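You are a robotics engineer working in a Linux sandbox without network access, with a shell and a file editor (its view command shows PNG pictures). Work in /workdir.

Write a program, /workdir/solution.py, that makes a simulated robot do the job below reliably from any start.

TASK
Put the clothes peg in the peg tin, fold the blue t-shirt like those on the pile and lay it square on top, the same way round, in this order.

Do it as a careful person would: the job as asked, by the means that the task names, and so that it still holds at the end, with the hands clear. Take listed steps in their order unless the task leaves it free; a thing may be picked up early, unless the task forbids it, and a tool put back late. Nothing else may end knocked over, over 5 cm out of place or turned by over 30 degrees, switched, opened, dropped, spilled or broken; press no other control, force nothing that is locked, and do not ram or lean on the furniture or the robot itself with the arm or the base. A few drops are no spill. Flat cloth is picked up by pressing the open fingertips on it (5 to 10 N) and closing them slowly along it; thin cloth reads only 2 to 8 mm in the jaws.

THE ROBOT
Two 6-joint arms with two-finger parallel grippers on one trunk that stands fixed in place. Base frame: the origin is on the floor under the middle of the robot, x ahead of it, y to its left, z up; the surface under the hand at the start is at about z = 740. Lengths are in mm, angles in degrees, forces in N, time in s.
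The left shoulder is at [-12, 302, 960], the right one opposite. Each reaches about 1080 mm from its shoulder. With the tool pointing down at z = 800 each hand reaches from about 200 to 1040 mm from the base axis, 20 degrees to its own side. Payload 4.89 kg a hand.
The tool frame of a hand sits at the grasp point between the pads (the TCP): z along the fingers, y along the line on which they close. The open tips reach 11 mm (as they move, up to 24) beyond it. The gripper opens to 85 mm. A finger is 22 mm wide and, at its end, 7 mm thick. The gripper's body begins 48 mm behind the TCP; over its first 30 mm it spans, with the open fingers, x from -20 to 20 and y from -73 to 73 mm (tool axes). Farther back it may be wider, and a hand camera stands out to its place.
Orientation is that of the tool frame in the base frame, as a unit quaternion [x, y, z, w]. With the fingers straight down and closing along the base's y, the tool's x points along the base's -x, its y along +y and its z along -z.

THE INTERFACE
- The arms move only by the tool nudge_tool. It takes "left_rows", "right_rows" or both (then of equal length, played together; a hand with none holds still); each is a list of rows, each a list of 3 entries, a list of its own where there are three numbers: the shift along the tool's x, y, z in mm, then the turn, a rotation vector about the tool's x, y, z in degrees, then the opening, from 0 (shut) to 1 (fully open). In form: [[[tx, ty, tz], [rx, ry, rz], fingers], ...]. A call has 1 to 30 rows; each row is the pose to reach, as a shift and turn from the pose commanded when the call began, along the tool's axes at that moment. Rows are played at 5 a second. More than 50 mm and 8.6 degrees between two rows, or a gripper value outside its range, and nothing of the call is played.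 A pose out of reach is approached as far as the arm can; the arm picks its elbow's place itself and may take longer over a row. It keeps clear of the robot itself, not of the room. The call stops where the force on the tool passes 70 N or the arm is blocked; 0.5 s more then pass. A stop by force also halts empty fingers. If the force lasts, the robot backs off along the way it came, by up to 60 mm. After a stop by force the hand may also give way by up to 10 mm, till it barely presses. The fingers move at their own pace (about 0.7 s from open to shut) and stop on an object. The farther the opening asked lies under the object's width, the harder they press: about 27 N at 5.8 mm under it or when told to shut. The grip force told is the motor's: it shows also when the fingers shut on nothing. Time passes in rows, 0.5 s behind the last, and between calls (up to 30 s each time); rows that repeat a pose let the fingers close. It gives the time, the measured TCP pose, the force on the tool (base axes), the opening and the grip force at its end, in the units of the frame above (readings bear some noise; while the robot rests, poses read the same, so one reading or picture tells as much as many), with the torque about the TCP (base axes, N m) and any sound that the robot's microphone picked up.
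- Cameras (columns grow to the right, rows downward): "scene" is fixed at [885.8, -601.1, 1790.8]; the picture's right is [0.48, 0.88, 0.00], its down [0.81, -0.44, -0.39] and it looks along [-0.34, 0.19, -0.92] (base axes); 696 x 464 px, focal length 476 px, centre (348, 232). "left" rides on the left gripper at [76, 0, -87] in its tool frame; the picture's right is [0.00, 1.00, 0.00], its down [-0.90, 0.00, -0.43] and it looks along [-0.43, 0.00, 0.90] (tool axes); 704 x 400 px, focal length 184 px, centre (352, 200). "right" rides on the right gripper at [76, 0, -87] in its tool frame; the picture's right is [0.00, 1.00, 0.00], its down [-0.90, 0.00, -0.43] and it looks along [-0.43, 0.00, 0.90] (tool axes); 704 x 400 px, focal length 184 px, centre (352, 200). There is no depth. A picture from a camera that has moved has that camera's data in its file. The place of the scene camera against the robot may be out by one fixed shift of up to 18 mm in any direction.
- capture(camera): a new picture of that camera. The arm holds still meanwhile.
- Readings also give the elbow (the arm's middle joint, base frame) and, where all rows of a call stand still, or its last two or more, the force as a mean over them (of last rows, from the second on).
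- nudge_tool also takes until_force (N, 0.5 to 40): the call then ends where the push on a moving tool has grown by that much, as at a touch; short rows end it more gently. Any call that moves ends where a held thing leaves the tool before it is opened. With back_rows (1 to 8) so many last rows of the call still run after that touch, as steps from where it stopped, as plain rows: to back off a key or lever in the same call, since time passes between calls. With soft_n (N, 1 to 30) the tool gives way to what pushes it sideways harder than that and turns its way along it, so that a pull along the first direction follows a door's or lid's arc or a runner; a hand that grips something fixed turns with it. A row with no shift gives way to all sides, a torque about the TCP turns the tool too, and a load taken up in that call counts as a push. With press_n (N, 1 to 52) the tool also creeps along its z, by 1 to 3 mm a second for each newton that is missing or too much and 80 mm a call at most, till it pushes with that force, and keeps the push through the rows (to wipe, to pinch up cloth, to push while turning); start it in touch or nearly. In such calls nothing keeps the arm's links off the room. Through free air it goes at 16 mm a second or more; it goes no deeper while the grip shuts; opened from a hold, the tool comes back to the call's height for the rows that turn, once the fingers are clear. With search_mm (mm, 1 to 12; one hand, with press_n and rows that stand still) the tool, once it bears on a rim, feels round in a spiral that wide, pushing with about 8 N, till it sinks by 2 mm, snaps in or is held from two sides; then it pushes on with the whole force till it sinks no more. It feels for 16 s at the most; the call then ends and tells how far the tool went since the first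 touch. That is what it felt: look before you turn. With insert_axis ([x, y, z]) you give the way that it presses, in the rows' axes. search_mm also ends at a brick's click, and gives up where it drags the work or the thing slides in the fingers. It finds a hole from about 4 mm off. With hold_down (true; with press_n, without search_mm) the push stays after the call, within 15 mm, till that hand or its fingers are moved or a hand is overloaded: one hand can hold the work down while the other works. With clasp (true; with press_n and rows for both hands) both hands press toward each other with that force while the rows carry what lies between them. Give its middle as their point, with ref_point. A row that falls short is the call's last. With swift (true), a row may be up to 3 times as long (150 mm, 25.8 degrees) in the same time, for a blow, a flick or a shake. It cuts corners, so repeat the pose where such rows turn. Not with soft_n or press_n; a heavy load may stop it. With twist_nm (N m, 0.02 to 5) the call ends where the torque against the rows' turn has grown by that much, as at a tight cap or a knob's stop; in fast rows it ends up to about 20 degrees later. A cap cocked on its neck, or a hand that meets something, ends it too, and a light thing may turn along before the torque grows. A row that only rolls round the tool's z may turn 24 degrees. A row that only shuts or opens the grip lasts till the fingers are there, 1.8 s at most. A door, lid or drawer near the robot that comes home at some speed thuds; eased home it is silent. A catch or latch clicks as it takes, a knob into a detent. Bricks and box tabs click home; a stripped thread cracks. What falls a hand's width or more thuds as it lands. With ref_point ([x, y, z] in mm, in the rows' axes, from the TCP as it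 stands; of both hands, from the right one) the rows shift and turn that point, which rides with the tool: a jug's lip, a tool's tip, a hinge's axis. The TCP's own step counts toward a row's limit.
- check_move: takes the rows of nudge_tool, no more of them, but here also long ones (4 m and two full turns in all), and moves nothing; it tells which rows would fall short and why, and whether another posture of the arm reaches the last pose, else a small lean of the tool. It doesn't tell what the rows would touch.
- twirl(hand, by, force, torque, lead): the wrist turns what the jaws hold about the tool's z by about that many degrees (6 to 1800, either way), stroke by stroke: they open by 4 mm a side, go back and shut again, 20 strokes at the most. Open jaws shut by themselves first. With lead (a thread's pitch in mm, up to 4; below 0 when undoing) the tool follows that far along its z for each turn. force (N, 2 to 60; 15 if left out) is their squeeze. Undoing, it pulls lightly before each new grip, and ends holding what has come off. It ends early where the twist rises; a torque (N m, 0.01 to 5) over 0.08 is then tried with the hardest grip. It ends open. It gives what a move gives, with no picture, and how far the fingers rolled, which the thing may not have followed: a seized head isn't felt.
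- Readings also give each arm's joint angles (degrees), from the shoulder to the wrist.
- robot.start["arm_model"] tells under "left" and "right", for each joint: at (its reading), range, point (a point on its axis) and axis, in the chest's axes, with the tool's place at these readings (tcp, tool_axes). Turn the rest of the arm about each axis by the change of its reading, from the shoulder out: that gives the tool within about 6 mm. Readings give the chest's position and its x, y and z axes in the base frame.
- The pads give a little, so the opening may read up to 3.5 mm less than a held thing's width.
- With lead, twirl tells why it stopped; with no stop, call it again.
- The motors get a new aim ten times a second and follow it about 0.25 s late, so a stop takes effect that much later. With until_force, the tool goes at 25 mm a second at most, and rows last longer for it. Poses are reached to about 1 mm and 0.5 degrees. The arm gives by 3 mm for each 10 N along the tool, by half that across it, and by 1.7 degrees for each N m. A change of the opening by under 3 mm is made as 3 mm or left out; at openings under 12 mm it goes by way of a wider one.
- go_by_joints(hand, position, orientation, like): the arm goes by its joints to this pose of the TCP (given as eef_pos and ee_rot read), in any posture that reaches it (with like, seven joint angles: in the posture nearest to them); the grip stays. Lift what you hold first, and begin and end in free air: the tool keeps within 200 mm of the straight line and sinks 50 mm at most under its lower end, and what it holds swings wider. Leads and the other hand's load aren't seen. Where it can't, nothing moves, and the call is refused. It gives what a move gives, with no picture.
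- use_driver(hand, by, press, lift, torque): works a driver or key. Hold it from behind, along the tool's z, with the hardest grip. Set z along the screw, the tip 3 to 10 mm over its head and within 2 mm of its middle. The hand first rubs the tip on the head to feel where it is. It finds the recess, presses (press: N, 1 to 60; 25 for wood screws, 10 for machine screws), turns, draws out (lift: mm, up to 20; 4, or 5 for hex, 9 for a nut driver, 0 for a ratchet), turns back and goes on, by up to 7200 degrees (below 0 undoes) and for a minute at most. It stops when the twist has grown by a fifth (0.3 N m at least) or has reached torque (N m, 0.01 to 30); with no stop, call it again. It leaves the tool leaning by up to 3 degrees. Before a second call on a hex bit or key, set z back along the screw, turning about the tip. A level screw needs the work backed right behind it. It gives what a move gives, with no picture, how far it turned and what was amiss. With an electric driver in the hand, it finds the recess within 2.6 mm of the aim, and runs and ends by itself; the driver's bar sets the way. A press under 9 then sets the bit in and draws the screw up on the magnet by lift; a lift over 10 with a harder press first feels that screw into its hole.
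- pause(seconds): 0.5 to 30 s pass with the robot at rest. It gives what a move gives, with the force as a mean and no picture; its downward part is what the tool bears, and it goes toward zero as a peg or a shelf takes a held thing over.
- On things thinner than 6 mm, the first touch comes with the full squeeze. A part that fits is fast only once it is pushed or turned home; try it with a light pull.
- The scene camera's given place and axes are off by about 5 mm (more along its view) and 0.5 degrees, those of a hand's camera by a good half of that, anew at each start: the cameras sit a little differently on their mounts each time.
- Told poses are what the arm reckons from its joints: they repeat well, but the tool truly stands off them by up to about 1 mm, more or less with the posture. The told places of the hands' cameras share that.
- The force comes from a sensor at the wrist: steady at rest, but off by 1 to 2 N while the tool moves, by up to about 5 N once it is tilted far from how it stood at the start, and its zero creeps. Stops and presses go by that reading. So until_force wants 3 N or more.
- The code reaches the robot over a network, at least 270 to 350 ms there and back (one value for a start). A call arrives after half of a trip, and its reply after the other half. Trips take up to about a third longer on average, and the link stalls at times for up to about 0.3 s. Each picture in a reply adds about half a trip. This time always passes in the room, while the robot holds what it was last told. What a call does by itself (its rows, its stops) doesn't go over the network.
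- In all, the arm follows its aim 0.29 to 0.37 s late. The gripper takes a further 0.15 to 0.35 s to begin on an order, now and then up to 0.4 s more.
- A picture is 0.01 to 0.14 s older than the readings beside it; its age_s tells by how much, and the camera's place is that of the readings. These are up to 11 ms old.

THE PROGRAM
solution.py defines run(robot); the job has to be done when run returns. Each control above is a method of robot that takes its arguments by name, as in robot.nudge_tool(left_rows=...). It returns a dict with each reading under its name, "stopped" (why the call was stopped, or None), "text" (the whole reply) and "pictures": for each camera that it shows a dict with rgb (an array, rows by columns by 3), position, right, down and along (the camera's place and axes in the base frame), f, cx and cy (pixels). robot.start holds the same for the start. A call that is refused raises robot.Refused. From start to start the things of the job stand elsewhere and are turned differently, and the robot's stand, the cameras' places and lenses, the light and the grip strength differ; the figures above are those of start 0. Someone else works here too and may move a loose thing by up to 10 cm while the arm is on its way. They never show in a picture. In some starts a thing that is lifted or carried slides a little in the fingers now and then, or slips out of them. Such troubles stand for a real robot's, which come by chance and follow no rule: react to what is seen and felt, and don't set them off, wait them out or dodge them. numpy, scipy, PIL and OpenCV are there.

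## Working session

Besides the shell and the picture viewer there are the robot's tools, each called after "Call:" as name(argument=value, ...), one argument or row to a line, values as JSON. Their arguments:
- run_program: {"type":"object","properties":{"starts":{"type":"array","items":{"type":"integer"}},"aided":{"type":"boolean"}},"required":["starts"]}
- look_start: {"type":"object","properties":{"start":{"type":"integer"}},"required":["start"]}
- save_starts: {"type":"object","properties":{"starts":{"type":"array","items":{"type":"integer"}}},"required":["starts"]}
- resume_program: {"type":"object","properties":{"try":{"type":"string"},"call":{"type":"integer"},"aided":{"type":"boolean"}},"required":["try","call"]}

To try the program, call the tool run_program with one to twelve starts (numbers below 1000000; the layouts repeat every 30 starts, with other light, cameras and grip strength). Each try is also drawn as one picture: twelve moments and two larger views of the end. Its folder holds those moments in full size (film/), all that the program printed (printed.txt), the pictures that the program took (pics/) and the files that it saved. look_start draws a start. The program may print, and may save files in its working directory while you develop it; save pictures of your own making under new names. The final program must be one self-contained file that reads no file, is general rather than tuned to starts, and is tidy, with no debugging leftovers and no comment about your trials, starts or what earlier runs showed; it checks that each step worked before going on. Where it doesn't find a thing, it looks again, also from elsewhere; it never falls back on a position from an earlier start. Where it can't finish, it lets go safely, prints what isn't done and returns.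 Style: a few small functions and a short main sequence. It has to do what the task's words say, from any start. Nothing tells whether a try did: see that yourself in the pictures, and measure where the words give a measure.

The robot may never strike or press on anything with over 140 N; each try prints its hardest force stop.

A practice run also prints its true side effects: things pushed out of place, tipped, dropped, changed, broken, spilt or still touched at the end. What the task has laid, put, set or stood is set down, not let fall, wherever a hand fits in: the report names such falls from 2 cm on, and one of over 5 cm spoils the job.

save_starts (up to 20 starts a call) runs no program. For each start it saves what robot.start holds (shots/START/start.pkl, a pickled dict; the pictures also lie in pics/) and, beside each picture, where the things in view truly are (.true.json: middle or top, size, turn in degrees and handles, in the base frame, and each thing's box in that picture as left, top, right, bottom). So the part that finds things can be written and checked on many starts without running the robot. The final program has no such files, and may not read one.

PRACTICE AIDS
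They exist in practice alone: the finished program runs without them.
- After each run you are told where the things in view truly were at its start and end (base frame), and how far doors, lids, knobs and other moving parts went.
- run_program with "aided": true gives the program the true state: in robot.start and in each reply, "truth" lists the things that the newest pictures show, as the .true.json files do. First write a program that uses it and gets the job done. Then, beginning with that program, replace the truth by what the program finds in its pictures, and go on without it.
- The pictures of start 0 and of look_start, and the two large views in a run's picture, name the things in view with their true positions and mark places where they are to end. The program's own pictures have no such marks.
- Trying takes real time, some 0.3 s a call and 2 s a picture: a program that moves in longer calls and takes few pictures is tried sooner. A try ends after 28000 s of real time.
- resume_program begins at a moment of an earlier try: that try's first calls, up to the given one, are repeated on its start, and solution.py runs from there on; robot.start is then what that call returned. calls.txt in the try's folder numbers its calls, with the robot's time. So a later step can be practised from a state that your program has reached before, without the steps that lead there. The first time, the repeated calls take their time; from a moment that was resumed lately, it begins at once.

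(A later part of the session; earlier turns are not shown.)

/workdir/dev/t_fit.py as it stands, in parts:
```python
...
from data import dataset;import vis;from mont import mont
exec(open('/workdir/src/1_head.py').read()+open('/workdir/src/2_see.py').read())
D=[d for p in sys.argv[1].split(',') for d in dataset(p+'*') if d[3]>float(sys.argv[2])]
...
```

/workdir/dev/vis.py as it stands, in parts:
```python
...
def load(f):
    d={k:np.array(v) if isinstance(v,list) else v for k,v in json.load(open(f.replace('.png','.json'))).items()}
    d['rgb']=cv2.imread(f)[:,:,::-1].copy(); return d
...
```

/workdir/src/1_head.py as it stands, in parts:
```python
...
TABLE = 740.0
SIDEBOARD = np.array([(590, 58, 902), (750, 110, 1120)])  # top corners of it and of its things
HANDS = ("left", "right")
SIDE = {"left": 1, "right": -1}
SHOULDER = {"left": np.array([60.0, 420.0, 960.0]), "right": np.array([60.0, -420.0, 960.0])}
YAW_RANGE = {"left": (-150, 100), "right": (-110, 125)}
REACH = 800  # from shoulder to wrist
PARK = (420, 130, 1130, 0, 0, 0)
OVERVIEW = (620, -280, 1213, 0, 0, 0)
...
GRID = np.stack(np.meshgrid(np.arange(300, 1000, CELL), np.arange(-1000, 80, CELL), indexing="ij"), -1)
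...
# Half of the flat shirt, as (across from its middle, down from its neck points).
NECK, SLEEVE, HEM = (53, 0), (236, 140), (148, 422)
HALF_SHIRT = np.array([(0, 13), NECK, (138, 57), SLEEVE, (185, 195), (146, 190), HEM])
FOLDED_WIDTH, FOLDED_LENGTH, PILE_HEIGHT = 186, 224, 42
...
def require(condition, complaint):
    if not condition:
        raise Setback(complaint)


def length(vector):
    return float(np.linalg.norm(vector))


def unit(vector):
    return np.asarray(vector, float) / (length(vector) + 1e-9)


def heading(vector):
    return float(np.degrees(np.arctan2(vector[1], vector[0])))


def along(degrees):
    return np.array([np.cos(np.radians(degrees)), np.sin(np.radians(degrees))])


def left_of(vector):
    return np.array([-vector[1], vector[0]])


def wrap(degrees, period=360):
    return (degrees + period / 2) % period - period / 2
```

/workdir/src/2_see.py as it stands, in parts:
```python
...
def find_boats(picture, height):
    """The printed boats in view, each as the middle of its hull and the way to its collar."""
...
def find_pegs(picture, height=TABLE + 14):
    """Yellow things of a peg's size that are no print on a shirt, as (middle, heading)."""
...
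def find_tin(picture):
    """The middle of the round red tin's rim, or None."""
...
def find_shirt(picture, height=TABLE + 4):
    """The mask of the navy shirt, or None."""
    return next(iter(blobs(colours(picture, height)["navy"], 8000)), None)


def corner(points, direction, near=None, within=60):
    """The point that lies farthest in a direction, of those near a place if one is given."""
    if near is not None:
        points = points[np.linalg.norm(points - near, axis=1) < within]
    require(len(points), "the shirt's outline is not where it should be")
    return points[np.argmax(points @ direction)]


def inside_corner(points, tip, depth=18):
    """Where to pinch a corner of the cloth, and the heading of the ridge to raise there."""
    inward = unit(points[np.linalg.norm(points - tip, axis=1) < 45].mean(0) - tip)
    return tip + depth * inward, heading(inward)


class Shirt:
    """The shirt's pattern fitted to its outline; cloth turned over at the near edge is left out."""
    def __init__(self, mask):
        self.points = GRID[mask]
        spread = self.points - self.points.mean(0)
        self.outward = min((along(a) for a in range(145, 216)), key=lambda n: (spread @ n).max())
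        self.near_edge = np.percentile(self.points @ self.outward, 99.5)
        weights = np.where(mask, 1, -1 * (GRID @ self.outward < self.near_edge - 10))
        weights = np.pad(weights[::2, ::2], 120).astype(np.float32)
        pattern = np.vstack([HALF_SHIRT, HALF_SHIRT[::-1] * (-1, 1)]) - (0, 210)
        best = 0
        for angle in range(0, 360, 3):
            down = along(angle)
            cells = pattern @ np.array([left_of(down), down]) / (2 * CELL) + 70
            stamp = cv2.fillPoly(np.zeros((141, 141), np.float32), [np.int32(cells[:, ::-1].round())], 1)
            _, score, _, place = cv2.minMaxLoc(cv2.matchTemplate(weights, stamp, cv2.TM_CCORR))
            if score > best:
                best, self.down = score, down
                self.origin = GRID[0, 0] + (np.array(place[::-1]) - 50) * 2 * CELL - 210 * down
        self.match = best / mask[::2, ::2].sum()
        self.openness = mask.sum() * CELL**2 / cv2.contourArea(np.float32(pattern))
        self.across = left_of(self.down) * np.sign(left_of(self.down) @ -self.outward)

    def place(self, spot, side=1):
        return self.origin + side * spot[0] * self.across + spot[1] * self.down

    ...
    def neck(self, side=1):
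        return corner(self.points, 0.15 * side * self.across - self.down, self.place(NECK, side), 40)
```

View /tmp/a.png

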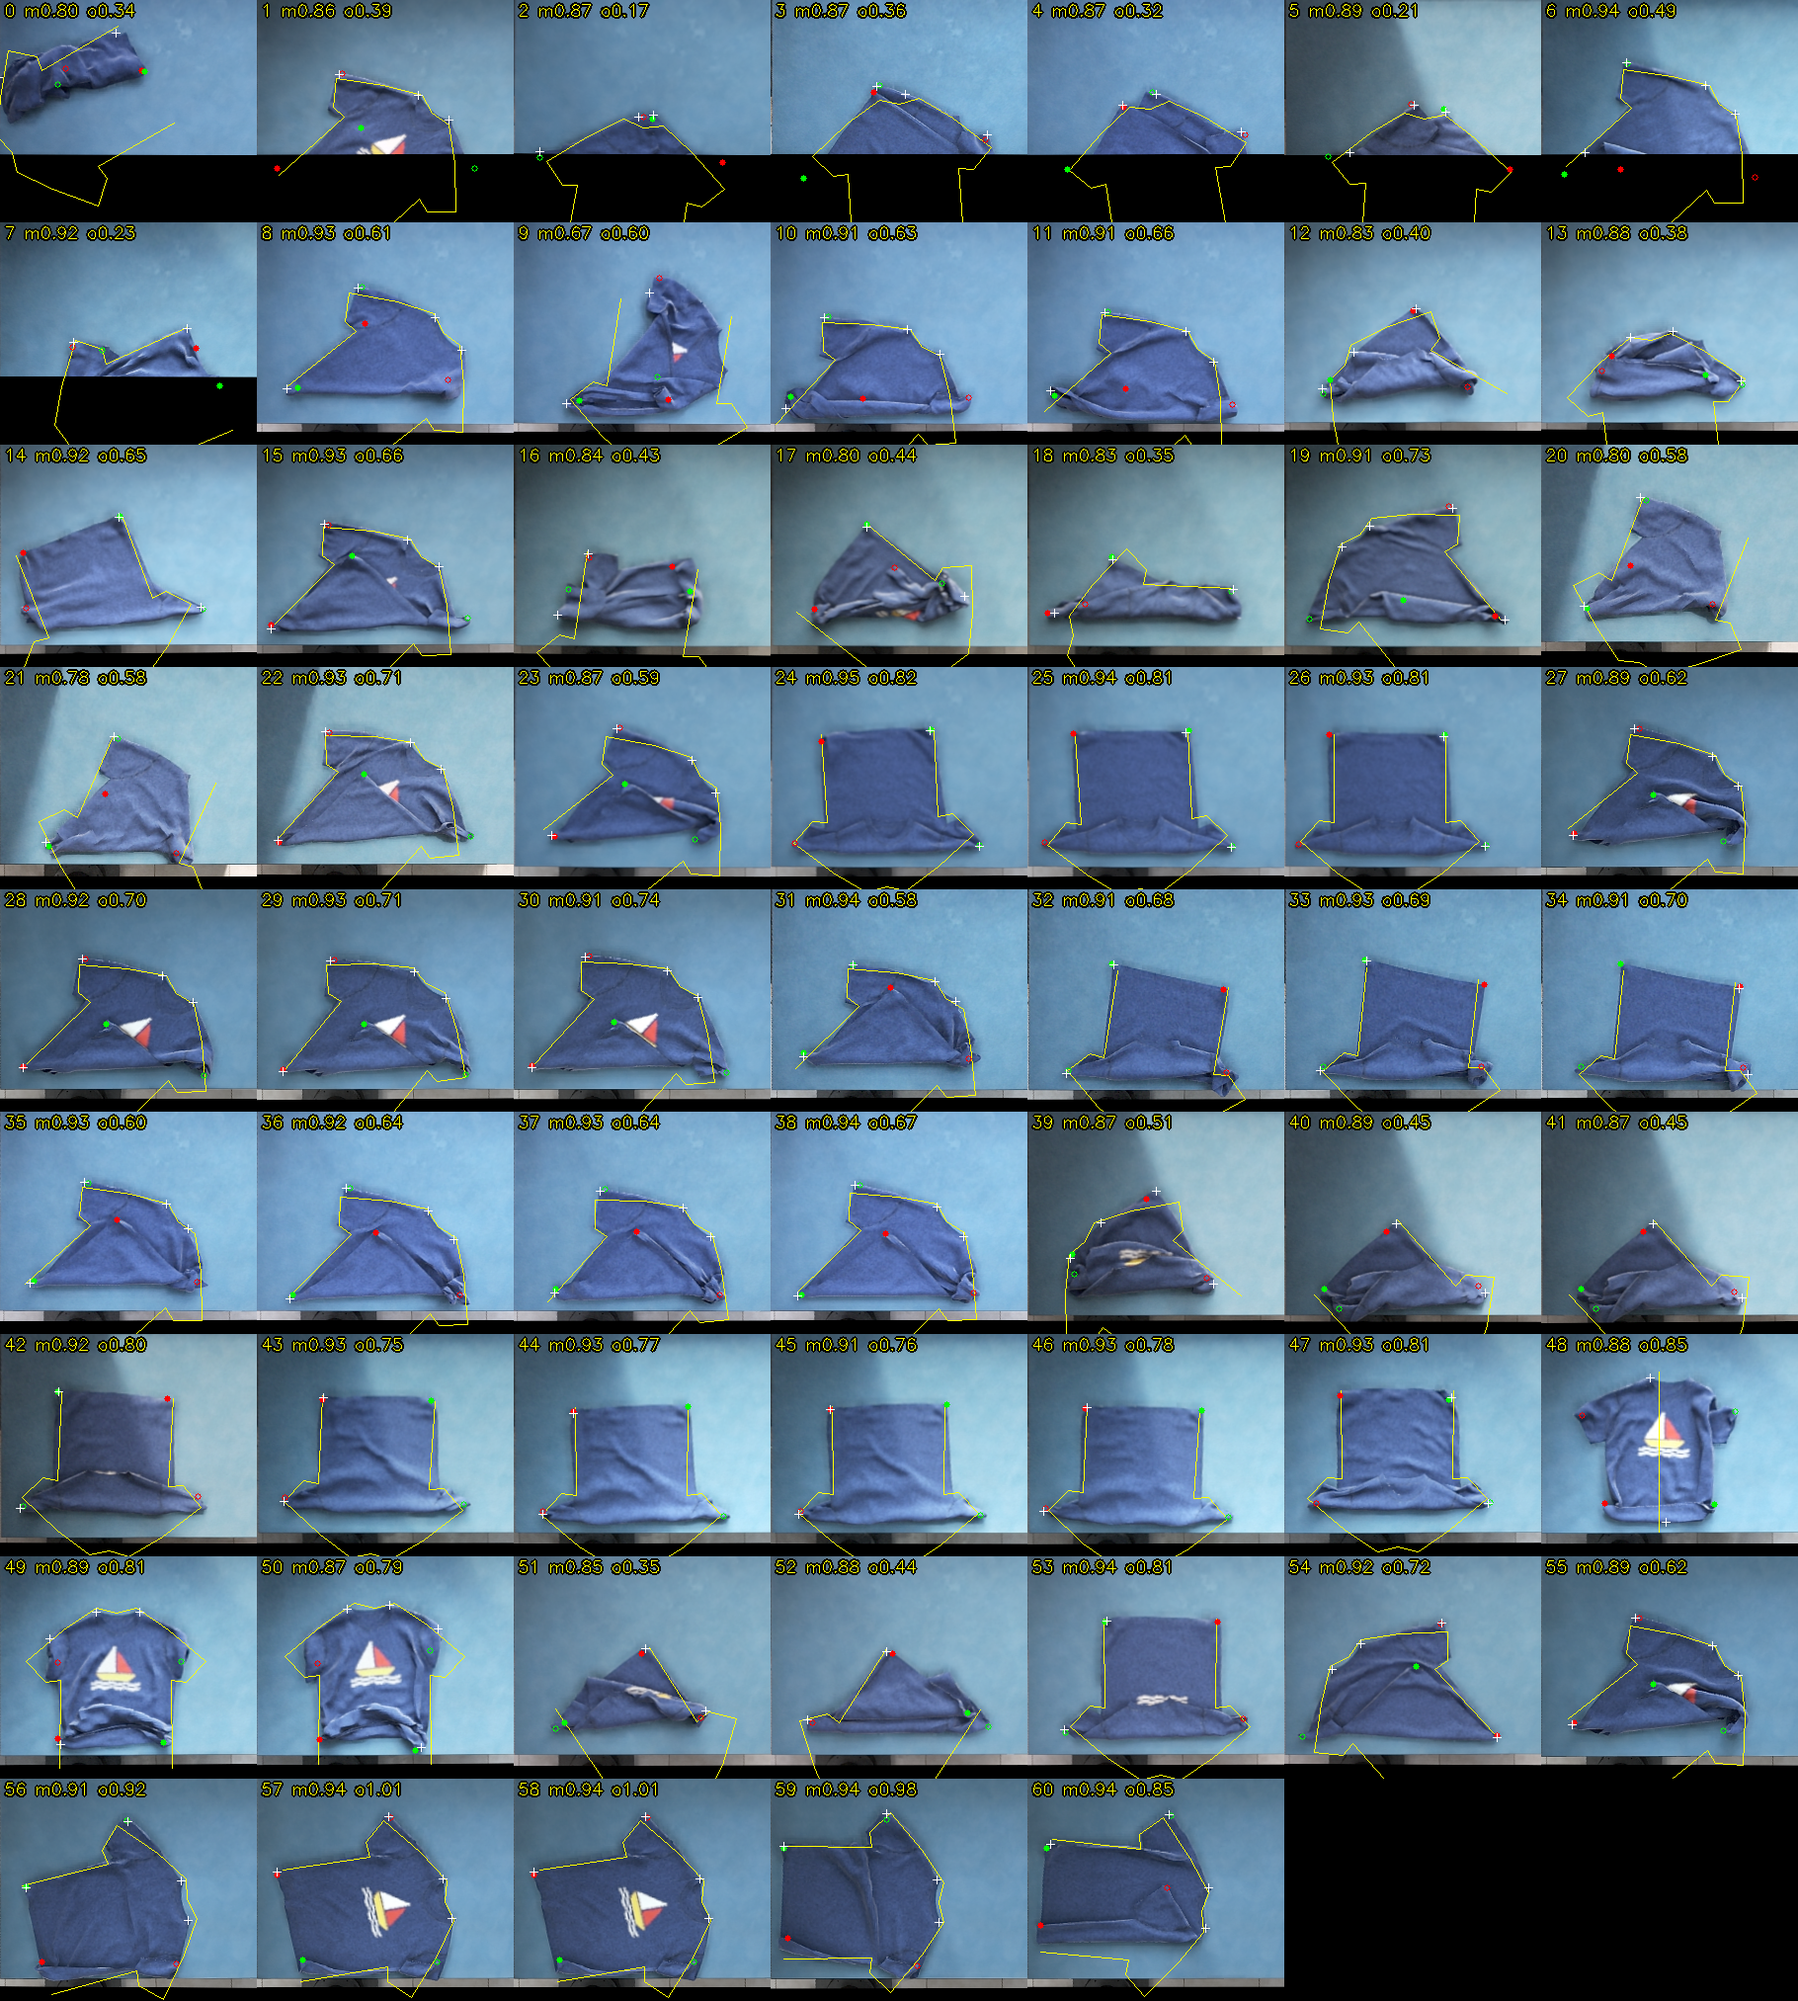

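```bash
cd /workdir; python - <<'E'
s=open('src/1_head.py').read()
s=s.replace("(53, 0), (236, 140), (148, 422)","(54, 0), (243, 135), (151, 428)").replace("(138, 57), SLEEVE, (185, 195), (146, 190)","(141, 55), SLEEVE, (190, 195), (150, 190)")
open('src/1_head.py','w').write(s)
s=open('src/2_see.py').read()
s=s.replace("left_of(self.down) * np.sign(left_of(self.down) @ -self.outward)","left_of(self.down) * (1 if left_of(self.down) @ self.outward < 0 else -1)")
s=s.replace("self.place(NECK, side), 40)","self.place(NECK, side), 45)")
open('src/2_see.py','w').write(s)
E
cat > src/3_move.py <<'E'


# ---------------------------------------------------------------------------------- moving

def rotation(pose):
    lean = Rotation.from_rotvec([pose[5], -pose[4], 0], degrees=True)
    return lean * Rotation.from_euler("z", pose[3], degrees=True) * Rotation.from_quat([0, 1, 0, 0])


def arm_shape(hand, pose):
    """Balls (x, y, z, radius) that cover an arm, and its stretch from shoulder to wrist."""
    camera_side, closing, axis = rotation(pose).as_matrix().T
    tcp = np.asarray(pose[:3], float)
    wrist3 = tcp - 242 * axis
    out = (wrist3 - SHOULDER[hand])[:2]
    ahead = along(heading(out) + SIDE[hand] * np.degrees(np.arcsin(min(1, 127 / length(out)))))
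    across = np.append(left_of(ahead), 0)
    wrist2 = wrist3 - 100 * unit(np.cross(axis, across))
    wrist1 = wrist2 + 127 * SIDE[hand] * across
    stretch = length(wrist1 - SHOULDER[hand])
    rise = np.arcsin((wrist1 - SHOULDER[hand])[2] / stretch)
    rise += np.arccos(min(1, (stretch**2 + 425**2 - 392**2) / (2 * 425 * stretch)))
    elbow = SHOULDER[hand] + 425 * np.append(np.cos(rise) * ahead, np.sin(rise))
    chain = [(*tcp, 22), (*(tcp - 70 * axis), 38), (*(tcp - 140 * axis), 45),
             (*(tcp - 262 * axis), 55), (*wrist2, 60), (*wrist1, 55), (*elbow, 60)]
    links = [np.linspace(a, b, 5) for a, b in zip(chain, chain[1:])]
    knuckles = [(*(tcp + side * 45 * closing - 62 * axis), 24) for side in (-1, 1)]
    return np.vstack(links + knuckles + [(*(tcp + 76 * camera_side - 92 * axis), 32)]), stretch


def gap_between(balls, others):
    apart = np.linalg.norm(balls[:, None, :3] - others[None, :, :3], axis=2)
    return (apart - balls[:, None, 3] - others[None, :, 3]).min()


def gap_to_sideboard(balls):
    outside = np.maximum((SIDEBOARD[:, None] - balls[:, :3]) * (1, 1, -1), 0)
    return (np.linalg.norm(outside, axis=2) - balls[:, 3]).min()


def reaching(hand, pose):
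    """The pose, leaning away from its shoulder as far as the arm needs to get there."""
    pose = np.array(pose, float)
    while arm_shape(hand, pose)[1] > REACH - 15 and length(pose[4:]) < 55:
        pose[4:] += 2 * unit(pose[:2] - SHOULDER[hand][:2])
    return pose


def raised(pose, by):
    return np.asarray(pose, float) + [0, 0, by, 0, 0, 0]


class Arms:
    """Both arms, moved by poses in the base frame."""

    def __init__(self, robot):
        self.robot = robot
        self.state = robot.start
        self.opening = {hand: 1 for hand in HANDS}

    def pose(self, hand):
        turn = Rotation.from_quat(self.state[hand + "_ee_rot"])
        axis = turn.apply([0, 0, 1])
        lean = unit(axis[:2]) * np.degrees(np.arccos(np.clip(-axis[2], -1, 1)))
        upright = Rotation.from_rotvec([lean[1], -lean[0], 0], degrees=True).inv() * turn
        return np.array([*self.state[hand + "_eef_pos"], heading(upright.apply([-1, 0, 0])), *lean])

    def line(self):
        """The level line from the right hand to the left."""
        return self.pose("left")[:2] - self.pose("right")[:2]

    def holds(self, hand, least=1.5):
        return self.opening[hand] == 0 and self.state[hand + "_finger_gap"] > least

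    def look(self, hand="right"):
        return self.robot.capture(camera=hand)["pictures"][hand]

    def play(self, paths, **options):
        """Plays equally long lists of (pose, opening); a stop that was not asked for is a setback."""
        for first in range(0, max(map(len, paths.values())), 30):
            rows = {}
            for hand, path in paths.items():
                now = self.pose(hand)
                back = rotation(now).inv()
                rows[hand + "_rows"] = [[back.apply(pose[:3] - now[:3]).tolist(),
                                         (back * rotation(pose)).as_rotvec(degrees=True).tolist(),
                                         float(opening)] for pose, opening in path[first:first + 30]]
            self.state = self.robot.nudge_tool(**rows, **options)
            self.opening.update({hand: rows[hand + "_rows"][-1][2] for hand in paths})
            if "as much as was asked" in (self.state["stopped"] or ""):
                return
            require(not self.state["stopped"], self.state["stopped"])
            for hand, path in paths.items():
                short = length((self.pose(hand) - path[:first + 30][-1][0])[:3])
                require(short < 15 or "press_n" in options, f"the {hand} hand fell short")

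    def move(self, ways, step=45, opening=None, **options):
        """Moves hands together through equally long lists of poses, by `step` mm a row at most."""
        ways = {hand: np.vstack([self.pose(hand), way]) for hand, way in ways.items()}
        legs = np.diff(list(ways.values()), axis=1)
        counts = np.maximum(np.linalg.norm(legs[..., :3], axis=2) / step,
                            np.linalg.norm(legs[..., 3:], axis=2) / 7.5).max(0).astype(int) + 1
        self.play({hand: [(pose, self.opening[hand] if opening is None else opening)
                          for a, b, count in zip(way, way[1:], counts)
                          for pose in np.linspace(a, b, count + 1)[1:]]
                   for hand, way in ways.items()}, **options)

    def jaws(self, hands, *openings, **options):
        self.play({hand: [(self.pose(hand), o) for o in openings] for hand in hands}, **options)


def pinch_choices(hand, spot, ridge, ground, turn):
    """Reachable (cost, pose, balls) for a pinch that raises a ridge along about that heading."""
    low, high = YAW_RANGE[hand]
    choices = []
    for off in (0, -20, 20, -45, 45, 90):
        for yaw in wrap(ridge + off, 180) + np.array([-180, 0, 180]):
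            for lean in (0, -12, 12, -22, 22, -34, 34) if low <= yaw <= high else ():
                pose = np.array([*spot, ground + 26 + abs(lean) / 8, yaw, *(lean * along(yaw))])
                balls, stretch = arm_shape(hand, pose)
                if max(stretch, arm_shape(hand, raised(pose, 60))[1]) < REACH and gap_to_sideboard(balls) > 15:
                    overturn = max(0, low - yaw - turn, yaw + turn - high)
                    choices.append((3 * abs(off) + abs(lean) + overturn + abs(yaw) / 20, pose, balls))
    return choices


def plan_pinches(arms, spots, ridge, ground=TABLE, turn=0):
    """The best poses for pinching at {hand: spot} with the arms clear of each other."""
    choices = [pinch_choices(hand, spots[hand], ridge, ground, turn) if hand in spots
               else [(0, None, arm_shape(hand, arms.pose(hand))[0])] for hand in HANDS]
    pairs = sorted(((a, b) for a in choices[0] for b in choices[1]), key=lambda p: p[0][0] + p[1][0])
    pair = next((p for p in pairs if gap_between(p[0][2], p[1][2]) > 35), None)
    require(pair, "the cloth is out of reach")
    return {hand: choice[1] for hand, choice in zip(HANDS, pair) if hand in spots}


def pinch(arms, spots, ridge=None, opening=0.45, **plan):
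    """Pinches up the cloth at {hand: spot}; with two hands the ridge runs from one to the other."""
    ridge = heading(spots["left"] - spots["right"]) if ridge is None else ridge
    poses = plan_pinches(arms, spots, ridge, **plan)
    arms.move({h: [reaching(h, raised(p, 170)), raised(p, 50), p] for h, p in poses.items()},
              step=np.array([45, 45, 20]), opening=opening)
    arms.jaws(poses, opening, opening / 2, 0, 0, press_n=7)
    for hand in poses:
        require(arms.holds(hand), f"the {hand} hand caught no cloth")


def let_go(arms, hands=HANDS, opening=0.4):
    arms.jaws(hands, opening)
    arms.move({h: [reaching(h, raised(arms.pose(h), by)) for by in (40, 170)] for h in hands},
              step=np.array([20, 45]))


def carry(arms, way, width, **options):
    """Takes both hands, `width` apart, through (x, y, z, heading of their line) for their middle."""
    ways = {}
    for hand in HANDS:
        ways[hand] = []
        for x, y, z, angle in way:
            yaw = np.clip(arms.pose(hand)[3] + wrap(angle - heading(arms.line())), *YAW_RANGE[hand])
            outward = SIDE[hand] * along(angle)
            lean = -outward * max(0, 300 - width) / 8
            ways[hand].append(reaching(hand, (*((x, y) + outward * width / 2), z, yaw, *lean)))
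    arms.move(ways, **options)


def overview(arms):
    arms.move({"left": [PARK], "right": [OVERVIEW]}, opening=1)
    return arms.look()


def look_down_on(arms, spot, height):
    """A picture from the right hand's camera, straight above a spot."""
    arms.move({"right": [(spot[0] + 76, spot[1], height, 0, 0, 0)]})
    return arms.look()


def search(arms, find, name):
    """What `find` sees from above the table or, failing that, from other places."""
    found = find(overview(arms))
    for spot in ((500, -600), (700, -150), (700, -750), (450, -150)):
        if found is None:
            found = find(look_down_on(arms, spot, 1150))
    require(found is not None, f"the {name} is not to be seen")
    return found
E
cat > src/4_task.py <<'E'


# ---------------------------------------------------------------------------------- the peg

def nearest(things, spot, name):
    require(things, f"the {name} is not where it was")
    return min(things, key=lambda thing: length(thing[0] - spot))


def grasp_peg(arms, spot, angle):
    """Homes in on the peg until two looks agree, and grips it across its middle."""
    for _ in range(5):
        yaw = wrap(angle, 180)
        arms.move({"right": [(*spot, TABLE + 140, yaw, 0, 0)]}, opening=0.55)
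        aim, (spot, angle) = spot, nearest(find_pegs(arms.look()), spot, "peg")
        if length(spot - aim) < 4 and abs(wrap(angle - yaw, 180)) < 8:
            arms.move({"right": [(*spot, TABLE + 27, yaw, 0, 0)]}, step=25)
            arms.jaws(["right"], 0)
            break
    require(arms.holds("right", 8), "the peg was missed")


def put_peg_in_tin(arms):
    tin = search(arms, find_tin, "tin")
    pegs = find_pegs(look_down_on(arms, tin, TABLE + 250))
    if any(length(spot - tin) < 45 for spot, _ in pegs):
        return True
    spot, angle = search(arms, lambda picture: next(iter(find_pegs(picture)), None), "peg")
    heap = find_shirt(arms.look())
    lane = max(spot[0], 700 if heap is None else GRID[heap][:, 0].max() + 90)
    grasp_peg(arms, spot, angle)
    held = arms.pose("right")
    arms.move({"right": [raised(held, 40), (lane, held[1], TABLE + 70, held[3], 0, 0),
                         (lane, tin[1] + 170, TABLE + 70, 0, 0, 0), (lane, tin[1] + 150, TABLE + 170, 0, 0, 0)]}, step=35)
    tin = find_tin(look_down_on(arms, tin, TABLE + 170))
    require(tin is not None, "the tin is not where it was")
    require(arms.holds("right", 8), "the peg slipped")
    arms.move({"right": [(*tin, TABLE + 130, 0, 0, 0), (*tin, TABLE + 45, 0, 0, 0)]}, step=25)
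    arms.move({"right": [(*tin, TABLE + 30, 0, 0, 0)]}, step=3, until_force=4)
    let_go(arms, ["right"])
    return any(length(spot - tin) < 45 for spot, _ in find_pegs(look_down_on(arms, tin, TABLE + 250)))


# ---------------------------------------------------------------------------------- the shirt

def spread(arms, middle, angle, hang):
    """Lifts the shirt in both hands, pulls it taut and draws it down onto the table toward the robot."""
    x, y = middle
    top = TABLE + hang + 70
    start, width = (arms.pose("left") + arms.pose("right")) / 2, length(arms.line())
    turn = wrap(angle - heading(arms.line()))
    carry(arms, [(*start[:2], start[2] + 110, angle - turn),
                 ((start[0] + 620) / 2, (start[1] + y) / 2, top - 120, angle - turn / 2),
                 (620, y, top, angle)], width - 10)
    carry(arms, [(620, y, top, angle)], 570, step=8, until_force=3)
    far = min(x + hang + 50, 840)
    carry(arms, [(far, y, top, angle), (far - 10, y, top - 70, angle), (x + 70, y, TABLE + 65, angle),
                 (x, y, TABLE + 33, angle)], length(arms.line()) - 16, step=np.array([35, 30, 35, 25]))
    let_go(arms)


def shake_out(arms, shirt):
    """Hangs the shirt from its farthest tip, takes the end that trails and spreads it between the two."""
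    points, middle = shirt.points, shirt.points.mean(0)
    spot, ridge = inside_corner(points, points[np.linalg.norm(points - middle, axis=1).argmax()])
    pinch(arms, {"right": spot}, ridge, opening=0.6)
    held = arms.pose("right")
    way = [(560, -140, 1300), (560, -100, 1270), (560, -560, 820)]
    arms.move({"right": [raised(held, 120)] + [reaching("right", (*p, held[3], 0, 0)) for p in way],
               "left": [PARK] * 3 + [(560, -100, 1100, 0, 0, 0)]})
    tail = find_shirt(arms.look("left"))
    require(tail is not None, "the shirt's end is not to be seen")
    spot, ridge = inside_corner(GRID[tail], corner(GRID[tail], along(90)))
    pinch(arms, {"left": spot}, ridge, opening=0.6)
    spread(arms, (430, -260), 90, hang=340)


def by_hand(first, second):
    """Two spots as {hand: spot}, the left hand taking the one more on its side."""
    return dict(zip(HANDS, sorted((first, second), key=lambda spot: -spot @ along(105))))


def spread_by_side(arms, shirt):
    """Spreads the shirt by a hem corner and the sleeve above it, which also turns it over."""
    hem, sleeve = (inside_corner(shirt.points, tip)[0] for tip in (shirt.hem(), shirt.sleeve()))
    require(200 < length(hem - sleeve) < 430, "no side of the shirt lies free")
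    spots = by_hand(hem, sleeve)
    hem_side = 1 if spots["left"] is hem else -1
    angle = 90 - 16 * hem_side
    pinch(arms, spots, opening=0.55, turn=wrap(angle - heading(spots["left"] - spots["right"])))
    spread(arms, (420, -240 + 28 * hem_side), angle, hang=400)


def edge_point(points, start, direction):
    """Where a line from `start` leaves the cloth."""
    on_line = points[abs((points - start) @ left_of(direction)) < 4]
    return start + direction * ((corner(on_line, direction) - start) @ direction)


def fold_first_side(arms, shirt):
    """Lifts the face-up shirt along a fold line and lays it face down: the flap falls onto its back."""
    collar = (shirt.neck(1) + shirt.neck(-1)) / 2
    hem_corner = shirt.hem()
    hem = edge_point(shirt.points, hem_corner - (HEM[0] - HEM_WIDTH / 2) * shirt.across, shirt.down)
    shoulder = edge_point(shirt.points, collar + (FOLDED_WIDTH / 2 + 5) * shirt.across, -shirt.down)
    inward = unit(hem - shoulder)
    pinch(arms, by_hand(hem - 14 * inward, shoulder + 16 * inward), opening=0.5)
    spread(arms, (450, -232 + 12 * np.sign(shirt.down[1])), 90, hang=330)


def turn_over(arms, targets, heights, rise):
    """Carries both pinches over the cloth to their targets, low enough for the fold not to run on."""
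    ways = {}
    for hand in HANDS:
        start = arms.pose(hand)
        end = np.array([*targets[hand], heights[hand], *start[3:]])
        apex = rise * length(end[:2] - start[:2])
        ways[hand] = [reaching(hand, raised(start + part * (end - start), lift * apex))
                      for part, lift in ((0.1, 0.45), (0.4, 1), (0.9, 0.1), (1, 0))]
    arms.move(ways, step=22)
    let_go(arms)


def mirrored(spot, start, end):
    normal = left_of(unit(end - start))
    return spot - 2 * normal * ((spot - start) @ normal)


def fold_second_side(arms, shirt):
    """Folds the far side of the face-down shirt in, so that the collar lies in the middle."""
    inward = -shirt.outward
    down = left_of(inward) * np.sign(left_of(inward) @ shirt.down)
    collar, hem, sleeve = (shirt.neck(1) + shirt.neck(-1)) / 2, shirt.hem(), shirt.sleeve()
    to_collar, to_hem = (shirt.near_edge + spot @ inward for spot in (collar, hem))
    report("first side", to_collar, to_hem, (hem - collar) @ down, shirt.match, shirt.openness)
    require(shirt.match > 0.87 and abs(to_collar - FOLDED_WIDTH / 2) < 16 and 205 < to_hem < 270
            and (hem - collar) @ down > 395, "the first side is not folded straight")
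    fold = (collar + inward * (FOLDED_WIDTH - to_collar / 2 - FOLDED_WIDTH / 4), hem + inward * (HEM_WIDTH - 6 - to_hem))
    hem, sleeve = hem - 14 * (inward + down), inside_corner(shirt.points, sleeve, 17)[0]
    spots = by_hand(hem, sleeve)
    pinch(arms, spots, heading(down), opening=0.4)
    turn_over(arms, {h: mirrored(spots[h], *fold) + 6 * down * (spots[h] is hem) for h in HANDS},
              {h: TABLE + (33 if spots[h] is hem else 40) for h in HANDS}, rise=0.28)
    return down


def outline(mask, down):
    """A folded shirt's axis from collar to hem, the collar end of that axis, and its length."""
    require(mask is not None, "the shirt is not to be seen")
    points = GRID[mask]
    for _ in range(2):
        depth, offset = points @ down, points @ left_of(down)
        rows = np.arange(depth.min() + 50, depth.max() - 20, 6)
        edges = np.array([np.percentile(offset[abs(depth - row) < 3], (0, 100)) for row in rows])
        slope, middle = np.polyfit(rows - depth.min(), edges.mean(1), 1)
        top, down = depth.min() * down + middle * left_of(down), unit(down + slope * left_of(down))
    return down, top, np.ptp(depth), edges - edges.mean()


def end_spots(points, down, inset):
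    """Where to pinch the two corners of a folded shirt's lower end."""
    spots = []
    for across in (left_of(down), -left_of(down)):
        end = points[points @ down > (points @ down).max() - 45]
        side = corner(end, across)
        spots.append(edge_point(points, side - 21 * across, down) - inset * down)
    return spots


def fold_in_half(arms, down):
    """Lays the hem up onto the shoulders."""
    mask = find_shirt(overview(arms), TABLE + 9)
    down, top, size, edges = outline(mask, down)
    widths = np.ptp(edges, axis=1)
    report("strip", size, widths[::8], heading(down))
    require(size > 395 and widths.max() < FOLDED_WIDTH + 22 and widths[:25].min() > FOLDED_WIDTH - 28,
            "the sides are not folded straight")
    spots = dict(zip(HANDS, sorted(end_spots(GRID[mask], down, 13), key=lambda spot: spot[0])))
    pinch(arms, spots)
    crease = top + FOLDED_LENGTH * down
    turn_over(arms, {h: mirrored(spots[h], crease, crease + left_of(down)) for h in HANDS},
              {h: TABLE + 48 for h in HANDS}, rise=0.36)
    return down


def pinch_packet(arms, down, turn=0):
    """Checks the folded shirt and takes it by the two ends of its last fold."""
    mask = find_shirt(overview(arms), TABLE + 16)
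    down, top, size, edges = outline(mask, down)
    report("packet", size, np.ptp(edges, axis=1)[::4], heading(down))
    require(abs(size - FOLDED_LENGTH) < 22 and np.ptp(edges) < FOLDED_WIDTH + 30, "the last fold is not square")
    pinch(arms, dict(zip(HANDS, end_spots(GRID[mask], down, 8))), ground=TABLE + 5, turn=turn)
    return down


def make_room(arms, down):
    """Draws the folded shirt to the left end of the table."""
    down = pinch_packet(arms, down)
    start = (arms.pose("left") + arms.pose("right")) / 2
    carry(arms, [(*start[:2], start[2] + 12, 180), (500, -50, start[2] + 8, 180), (500, -45, start[2] + 4, 180)],
          length(arms.line()), step=20)
    let_go(arms)
    return along(90)


# ---------------------------------------------------------------------------------- the pile

def find_pile(picture):
    """The middle of the pile and the way to its collar, from the print on its top shirt."""
    boats = find_boats(picture, TABLE + PILE_HEIGHT)
    if not boats:
        return None
    hull, up = min(boats, key=lambda boat: boat[0][1])
    return hull + HULL_TO_MIDDLE * up, up


def measure_pile(arms, near):
    pile = find_pile(look_down_on(arms, near - (40, 0), TABLE + 300))
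    require(pile is not None, "the pile is not where it was")
    return pile


def slide_pile(arms, start, end, up):
    """Pushes the pile sideways with both open fingertips against its lowest shirt."""
    push = left_of(up) * np.sign(left_of(up) @ (end - start))

    def behind(middle, back, height):
        return (*(middle - (FOLDED_WIDTH / 2 + 13 + back) * push), TABLE + height, heading(push), *(15 * push))

    arms.move({"right": [behind(start, 40, 220), behind(start, 40, 70), behind(start, 40, 21), behind(end, 0, 21)]},
              step=np.array([45, 40, 15, 14]), opening=1)
    arms.move({"right": [behind(end, 30, 23), behind(end, 30, 220)]}, step=np.array([15, 40]))


def lay_on_pile(arms, down, pile, up):
    """Hangs the folded shirt from its last fold and draws it over the pile, front up."""
    angle = heading(up) + 90
    down = pinch_packet(arms, down, turn=wrap(heading(-up) - heading(-down)))
    start, width = (arms.pose("left") + arms.pose("right"))[:2] / 2, length(arms.line()) + 4
    turn = wrap(angle - heading(arms.line()))
    top = TABLE + PILE_HEIGHT + 24
    edge = pile - up * FOLDED_LENGTH / 2
    hung, beyond = start - 150 * down, edge + 265 * up
    carry(arms, [(*(start - 25 * down), TABLE + 90, angle - turn), (*hung, TABLE + 290, angle - turn),
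                 (*((hung + beyond) / 2), top + 270, angle - turn / 2), (*beyond, top + 270, angle)], width, step=28)
    carry(arms, [(*beyond, top + 175, angle), (*(edge + 55 * up), top + 38, angle), (*(edge + 15 * up), top + 14, angle)],
          width, step=np.array([20, 22, 15]))
    let_go(arms)


def check_on_pile(arms, pile, up):
    arms.move({"left": [PARK]})
    picture = look_down_on(arms, pile, TABLE + 400)
    down, top, size, edges = outline(find_shirt(picture, TABLE + PILE_HEIGHT + 16), -up)
    off = top + down * size / 2 - pile
    report("laid", size, np.ptp(edges, axis=1)[::4], off @ up, off @ left_of(up), wrap(heading(-down) - heading(up)))


def put_shirt_on_pile(arms, down):
    if down[1] > 0:
        down = make_room(arms, down)
    home, up = measure_pile(arms, search(arms, find_pile, "pile")[0])
    pile = np.array([min(home[0], 495), -440])
    slide_pile(arms, home, pile, up)
    pile, turned = measure_pile(arms, pile)
    lay_on_pile(arms, down, pile, turned)
    check_on_pile(arms, pile, turned)
    slide_pile(arms, pile, home, up)
    check_on_pile(arms, home, up)


def tend_shirt(arms, history):
    """One step of spreading the shirt or, once it lies flat and face up, all of the rest."""
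    picture = overview(arms)
    shirt = Shirt(search(arms, find_shirt, "shirt") if find_shirt(picture) is None else find_shirt(picture))
    face_up = any(length(hull - shirt.place((0, 195))) < 50 for hull, _ in find_boats(picture, TABLE + 4))
    stuck = len(history) > 1 and max(history[-2:] + [shirt.openness]) < 0.8 and shirt.openness < history[-1] + 0.1
    history.append(shirt.openness)
    report("state", shirt.match, shirt.openness, face_up, stuck, heading(shirt.down))
    if shirt.openness < 0.38 or stuck:
        history.clear()
        shake_out(arms, shirt)
    elif not (face_up and shirt.openness > 0.82 and shirt.match > 0.87 and abs(shirt.down[1]) > 0.85):
        spread_by_side(arms, shirt)
    else:
        fold_first_side(arms, shirt)
        down = fold_second_side(arms, Shirt(search(arms, find_shirt, "shirt")))
        put_shirt_on_pile(arms, fold_in_half(arms, down))
        return True
    return False


# ---------------------------------------------------------------------------------- the job

def set_down(arms):
    """Lowers whatever is still held onto the middle of the table and frees both hands."""
    lifted = [h for h in HANDS if arms.holds(h) and arms.pose(h)[2] > TABLE + 110][-1:]
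    let_go(arms, [h for h in HANDS if h not in lifted], 0.6)
    for hand in lifted:
        if hand == "right":
            arms.move({"left": [PARK]})
        else:
            arms.move({"right": [(450, -650, 1130, 0, 0, 0)]})
        now = arms.pose(hand)
        arms.move({hand: [reaching(hand, (620, -150, now[2], now[3], 0, 0)), (500, -250, TABLE + 45, now[3], 0, 0)]}, step=30)
        let_go(arms, [hand], 0.6)


def persist(arms, step, tries):
    """Repeats a step until it has checked that it is done."""
    for _ in range(tries):
        try:
            if step():
                return True
        except (Setback, arms.robot.Refused) as trouble:
            print("Setback:", trouble)
            try:
                set_down(arms)
            except (Setback, arms.robot.Refused):
                arms.jaws(HANDS, 1)
    return False


def run(robot):
    arms, history = Arms(robot), []
    if not persist(arms, lambda: put_peg_in_tin(arms), 5):
        print("Not done: the peg is not in the tin, and the t-shirt is not folded.")
    elif not persist(arms, lambda: tend_shirt(arms, history), 9):
        print("Not done: the t-shirt does not lie folded on the pile.")
    else:
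        print("Done.")
E
sed -i 's/^FOLDED_WIDTH, FOLDED_LENGTH, PILE_HEIGHT = .*/FOLDED_WIDTH, FOLDED_LENGTH, PILE_HEIGHT = 186, 224, 42\nHEM_WIDTH = 164  # the hidden half is folded narrower\nHULL_TO_MIDDLE = 79  # from the printed boat to the middle of a folded shirt/' src/1_head.py
cat > src/9_dev.py <<'E'


# ---- dev hooks
import time as _time, builtins as _b
_log = open('log.txt', 'a')
def log(*a): _b.print(*a, file=_log, flush=True)
def print(*a): log('PRINT', *a); _b.print(*a)
def report(*a): log('R', *[x if isinstance(x, (str, bool)) else np.round(np.asarray(x, float), 2 if np.abs(x).max() < 1.5 else 0).tolist() for x in a])
class _Spy:
    def __init__(s, r):
        s.r = r; s.start = r.start; s.Refused = r.Refused; s.n = 0; s.t0 = _time.time(); s.truth = {t['name']: t for t in r.start.get('truth', [])}
    def nudge_tool(s, **k):
        import inspect
        r = s.r.nudge_tool(**k); s.n += 1; a = Arms(s); a.state = r
        who = '<'.join([f.function for f in inspect.stack(0)[1:] if f.function not in ('play', 'move', 'jaws', '<lambda>')][:2])
        sh = [arm_shape(h, a.pose(h))[0] for h in HANDS]
        log(f"#{s.n} [{_time.time()-s.t0:.0f} t={r['t']:.0f}] {who}", *[f"{h[0]} {a.pose(h).round().astype(int).tolist()} F{np.round(r[h+'_force']).astype(int).tolist()} g{r[h+'_finger_gap']}/{r[h+'_gripper_force']:.0f}" for h in HANDS if h + '_rows' in k],
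            f"gap{gap_between(*sh):.0f}/{min(map(gap_to_sideboard, sh)):.0f}", (r['stopped'] or '')[:90])
        return r
    def pause(s, **k):
        s.n += 1; return s.r.pause(**k)
    def capture(s, camera):
        r = s.r.capture(camera=camera); s.n += 1
        s.truth.update({t['name']: t for t in r.get('truth', [])}); t = s.truth.get('blue t-shirt')
        log(f'#{s.n} cap {camera}', *(([[round(x) for x in c] for c in t['own_corners']], t['neck'], t['lies_open'], t['top_z']) if t else ()))
        return r
_run = run
def run(robot):
    robot = _Spy(robot)
    if 'entry' in globals():
        arms = Arms(robot)
        arms.opening = {h: min(1, robot.start[h + '_finger_gap'] / 85) if robot.start[h + '_finger_gap'] > 20 else 0 for h in HANDS}
        entry(arms)
    else: _run(robot)
E
cat > dev/build.sh <<'E'
#!/bin/bash
cd /workdir; cat src/[1-4]_*.py src/9_dev.py $1 > solution.py
E
chmod +x dev/build.sh; dev/build.sh
cat > dev/t_find.py <<'E'
import sys,json,glob;sys.path.insert(0,'/workdir/dev')
import vis
exec(''.join(open(f).read() for f in sorted(glob.glob('/workdir/src/[1-4]_*.py'))))
for s in range(30):
    T={}
    for c in['scene','left','right']:
        for t in json.load(open(f'/workdir/shots/{s}/pics/000_{c}.true.json'))['things']:
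            if t['name']!='folded t-shirt' or t['centre'][2]>760: T[t['name']]=t
    o=[s]
    for c in('left','right'):
        p=vis.load(f'/workdir/shots/{s}/pics/000_{c}.png')
        try:
            o+=[c[0],[(np.round(m-T['clothes peg']['centre'][:2]).tolist(),round(wrap(a-T['clothes peg']['yaw'],180))) for m,a in find_pegs(p)]]
            if c=='right':
                r=find_pile(p);t=T['folded t-shirt']
                if r: u=along(t['yaw']+90);d=r[0]-t['centre'][:2];o+=['pile',round(d@u),round(d@left_of(u)),round(heading(r[1])-t['yaw']-90,1)]
        except Setback as e: o+=[e]
    print(*o)
for f in sorted(glob.glob('/workdir/runs/008*/pics/*_right.png')):
    p=vis.load(f)
    if p['position'][2]<1250: continue
    s=int(f.split('start')[1].split('/')[0])
    if s==globals().get('last'): continue
    last=s;T={}
    for c in['scene','left','right']:
        for t in json.load(open(f'/workdir/shots/{s}/pics/000_{c}.true.json'))['things']:
            if t['name']!='folded t-shirt' or t['centre'][2]>760: T[t['name']]=t
    r=find_pile(p);t=T['folded t-shirt'];o=[s]
    if r: u=along(t['yaw']+90);d=r[0]-t['centre'][:2];o+=['pile',round(d@u),round(d@left_of(u)),round(heading(r[1])-t['yaw']-90,1)]
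    tn=find_tin(p);print(*o,'tin',None if tn is None else np.round(tn-T['peg tin']['centre'][:2]),find_pegs(p))
E
python dev/t_find.py
```

```text
0 l [([-1.0, 2.0], 1)] r [([1.0, 1.0], -2)] pile -2 3 -0.2
1 l [([-4.0, -2.0], 0)] r [] pile -2 4 0.6
2 l [([-4.0, -1.0], -1)] r [([-3.0, -10.0], 2)] pile 0 3 0.5
3 l [([1.0, 0.0], -1)] r [([1.0, -6.0], -5)] pile -1 12 0.2
4 l [([-6.0, 0.0], 1)] r [([-9.0, -4.0], 0), ([-105.0, -709.0], 15)]
5 l [([3.0, -0.0], 1)] r []
6 l [([0.0, 1.0], 1)] r [([-2.0, -8.0], -8), ([-82.0, -702.0], -32)]
7 l [([-2.0, 5.0], 1)] r [] pile -2 2 -0.5
8 l [([2.0, -1.0], -1), ([26.0, -306.0], -78)] r [([-1.0, -12.0], -5)] pile 1 0 1.2
9 l [([2.0, 4.0], 0)] r [([-3.0, 2.0], -13)] pile -3 6 0.2Traceback (most recent call last):
  File "/workdir/dev/t_find.py", line 15, in <module>
    r=find_pile(p);t=T['folded t-shirt']
                     ~^^^^^^^^^^^^^^^^^^
KeyError: 'folded t-shirt'
```

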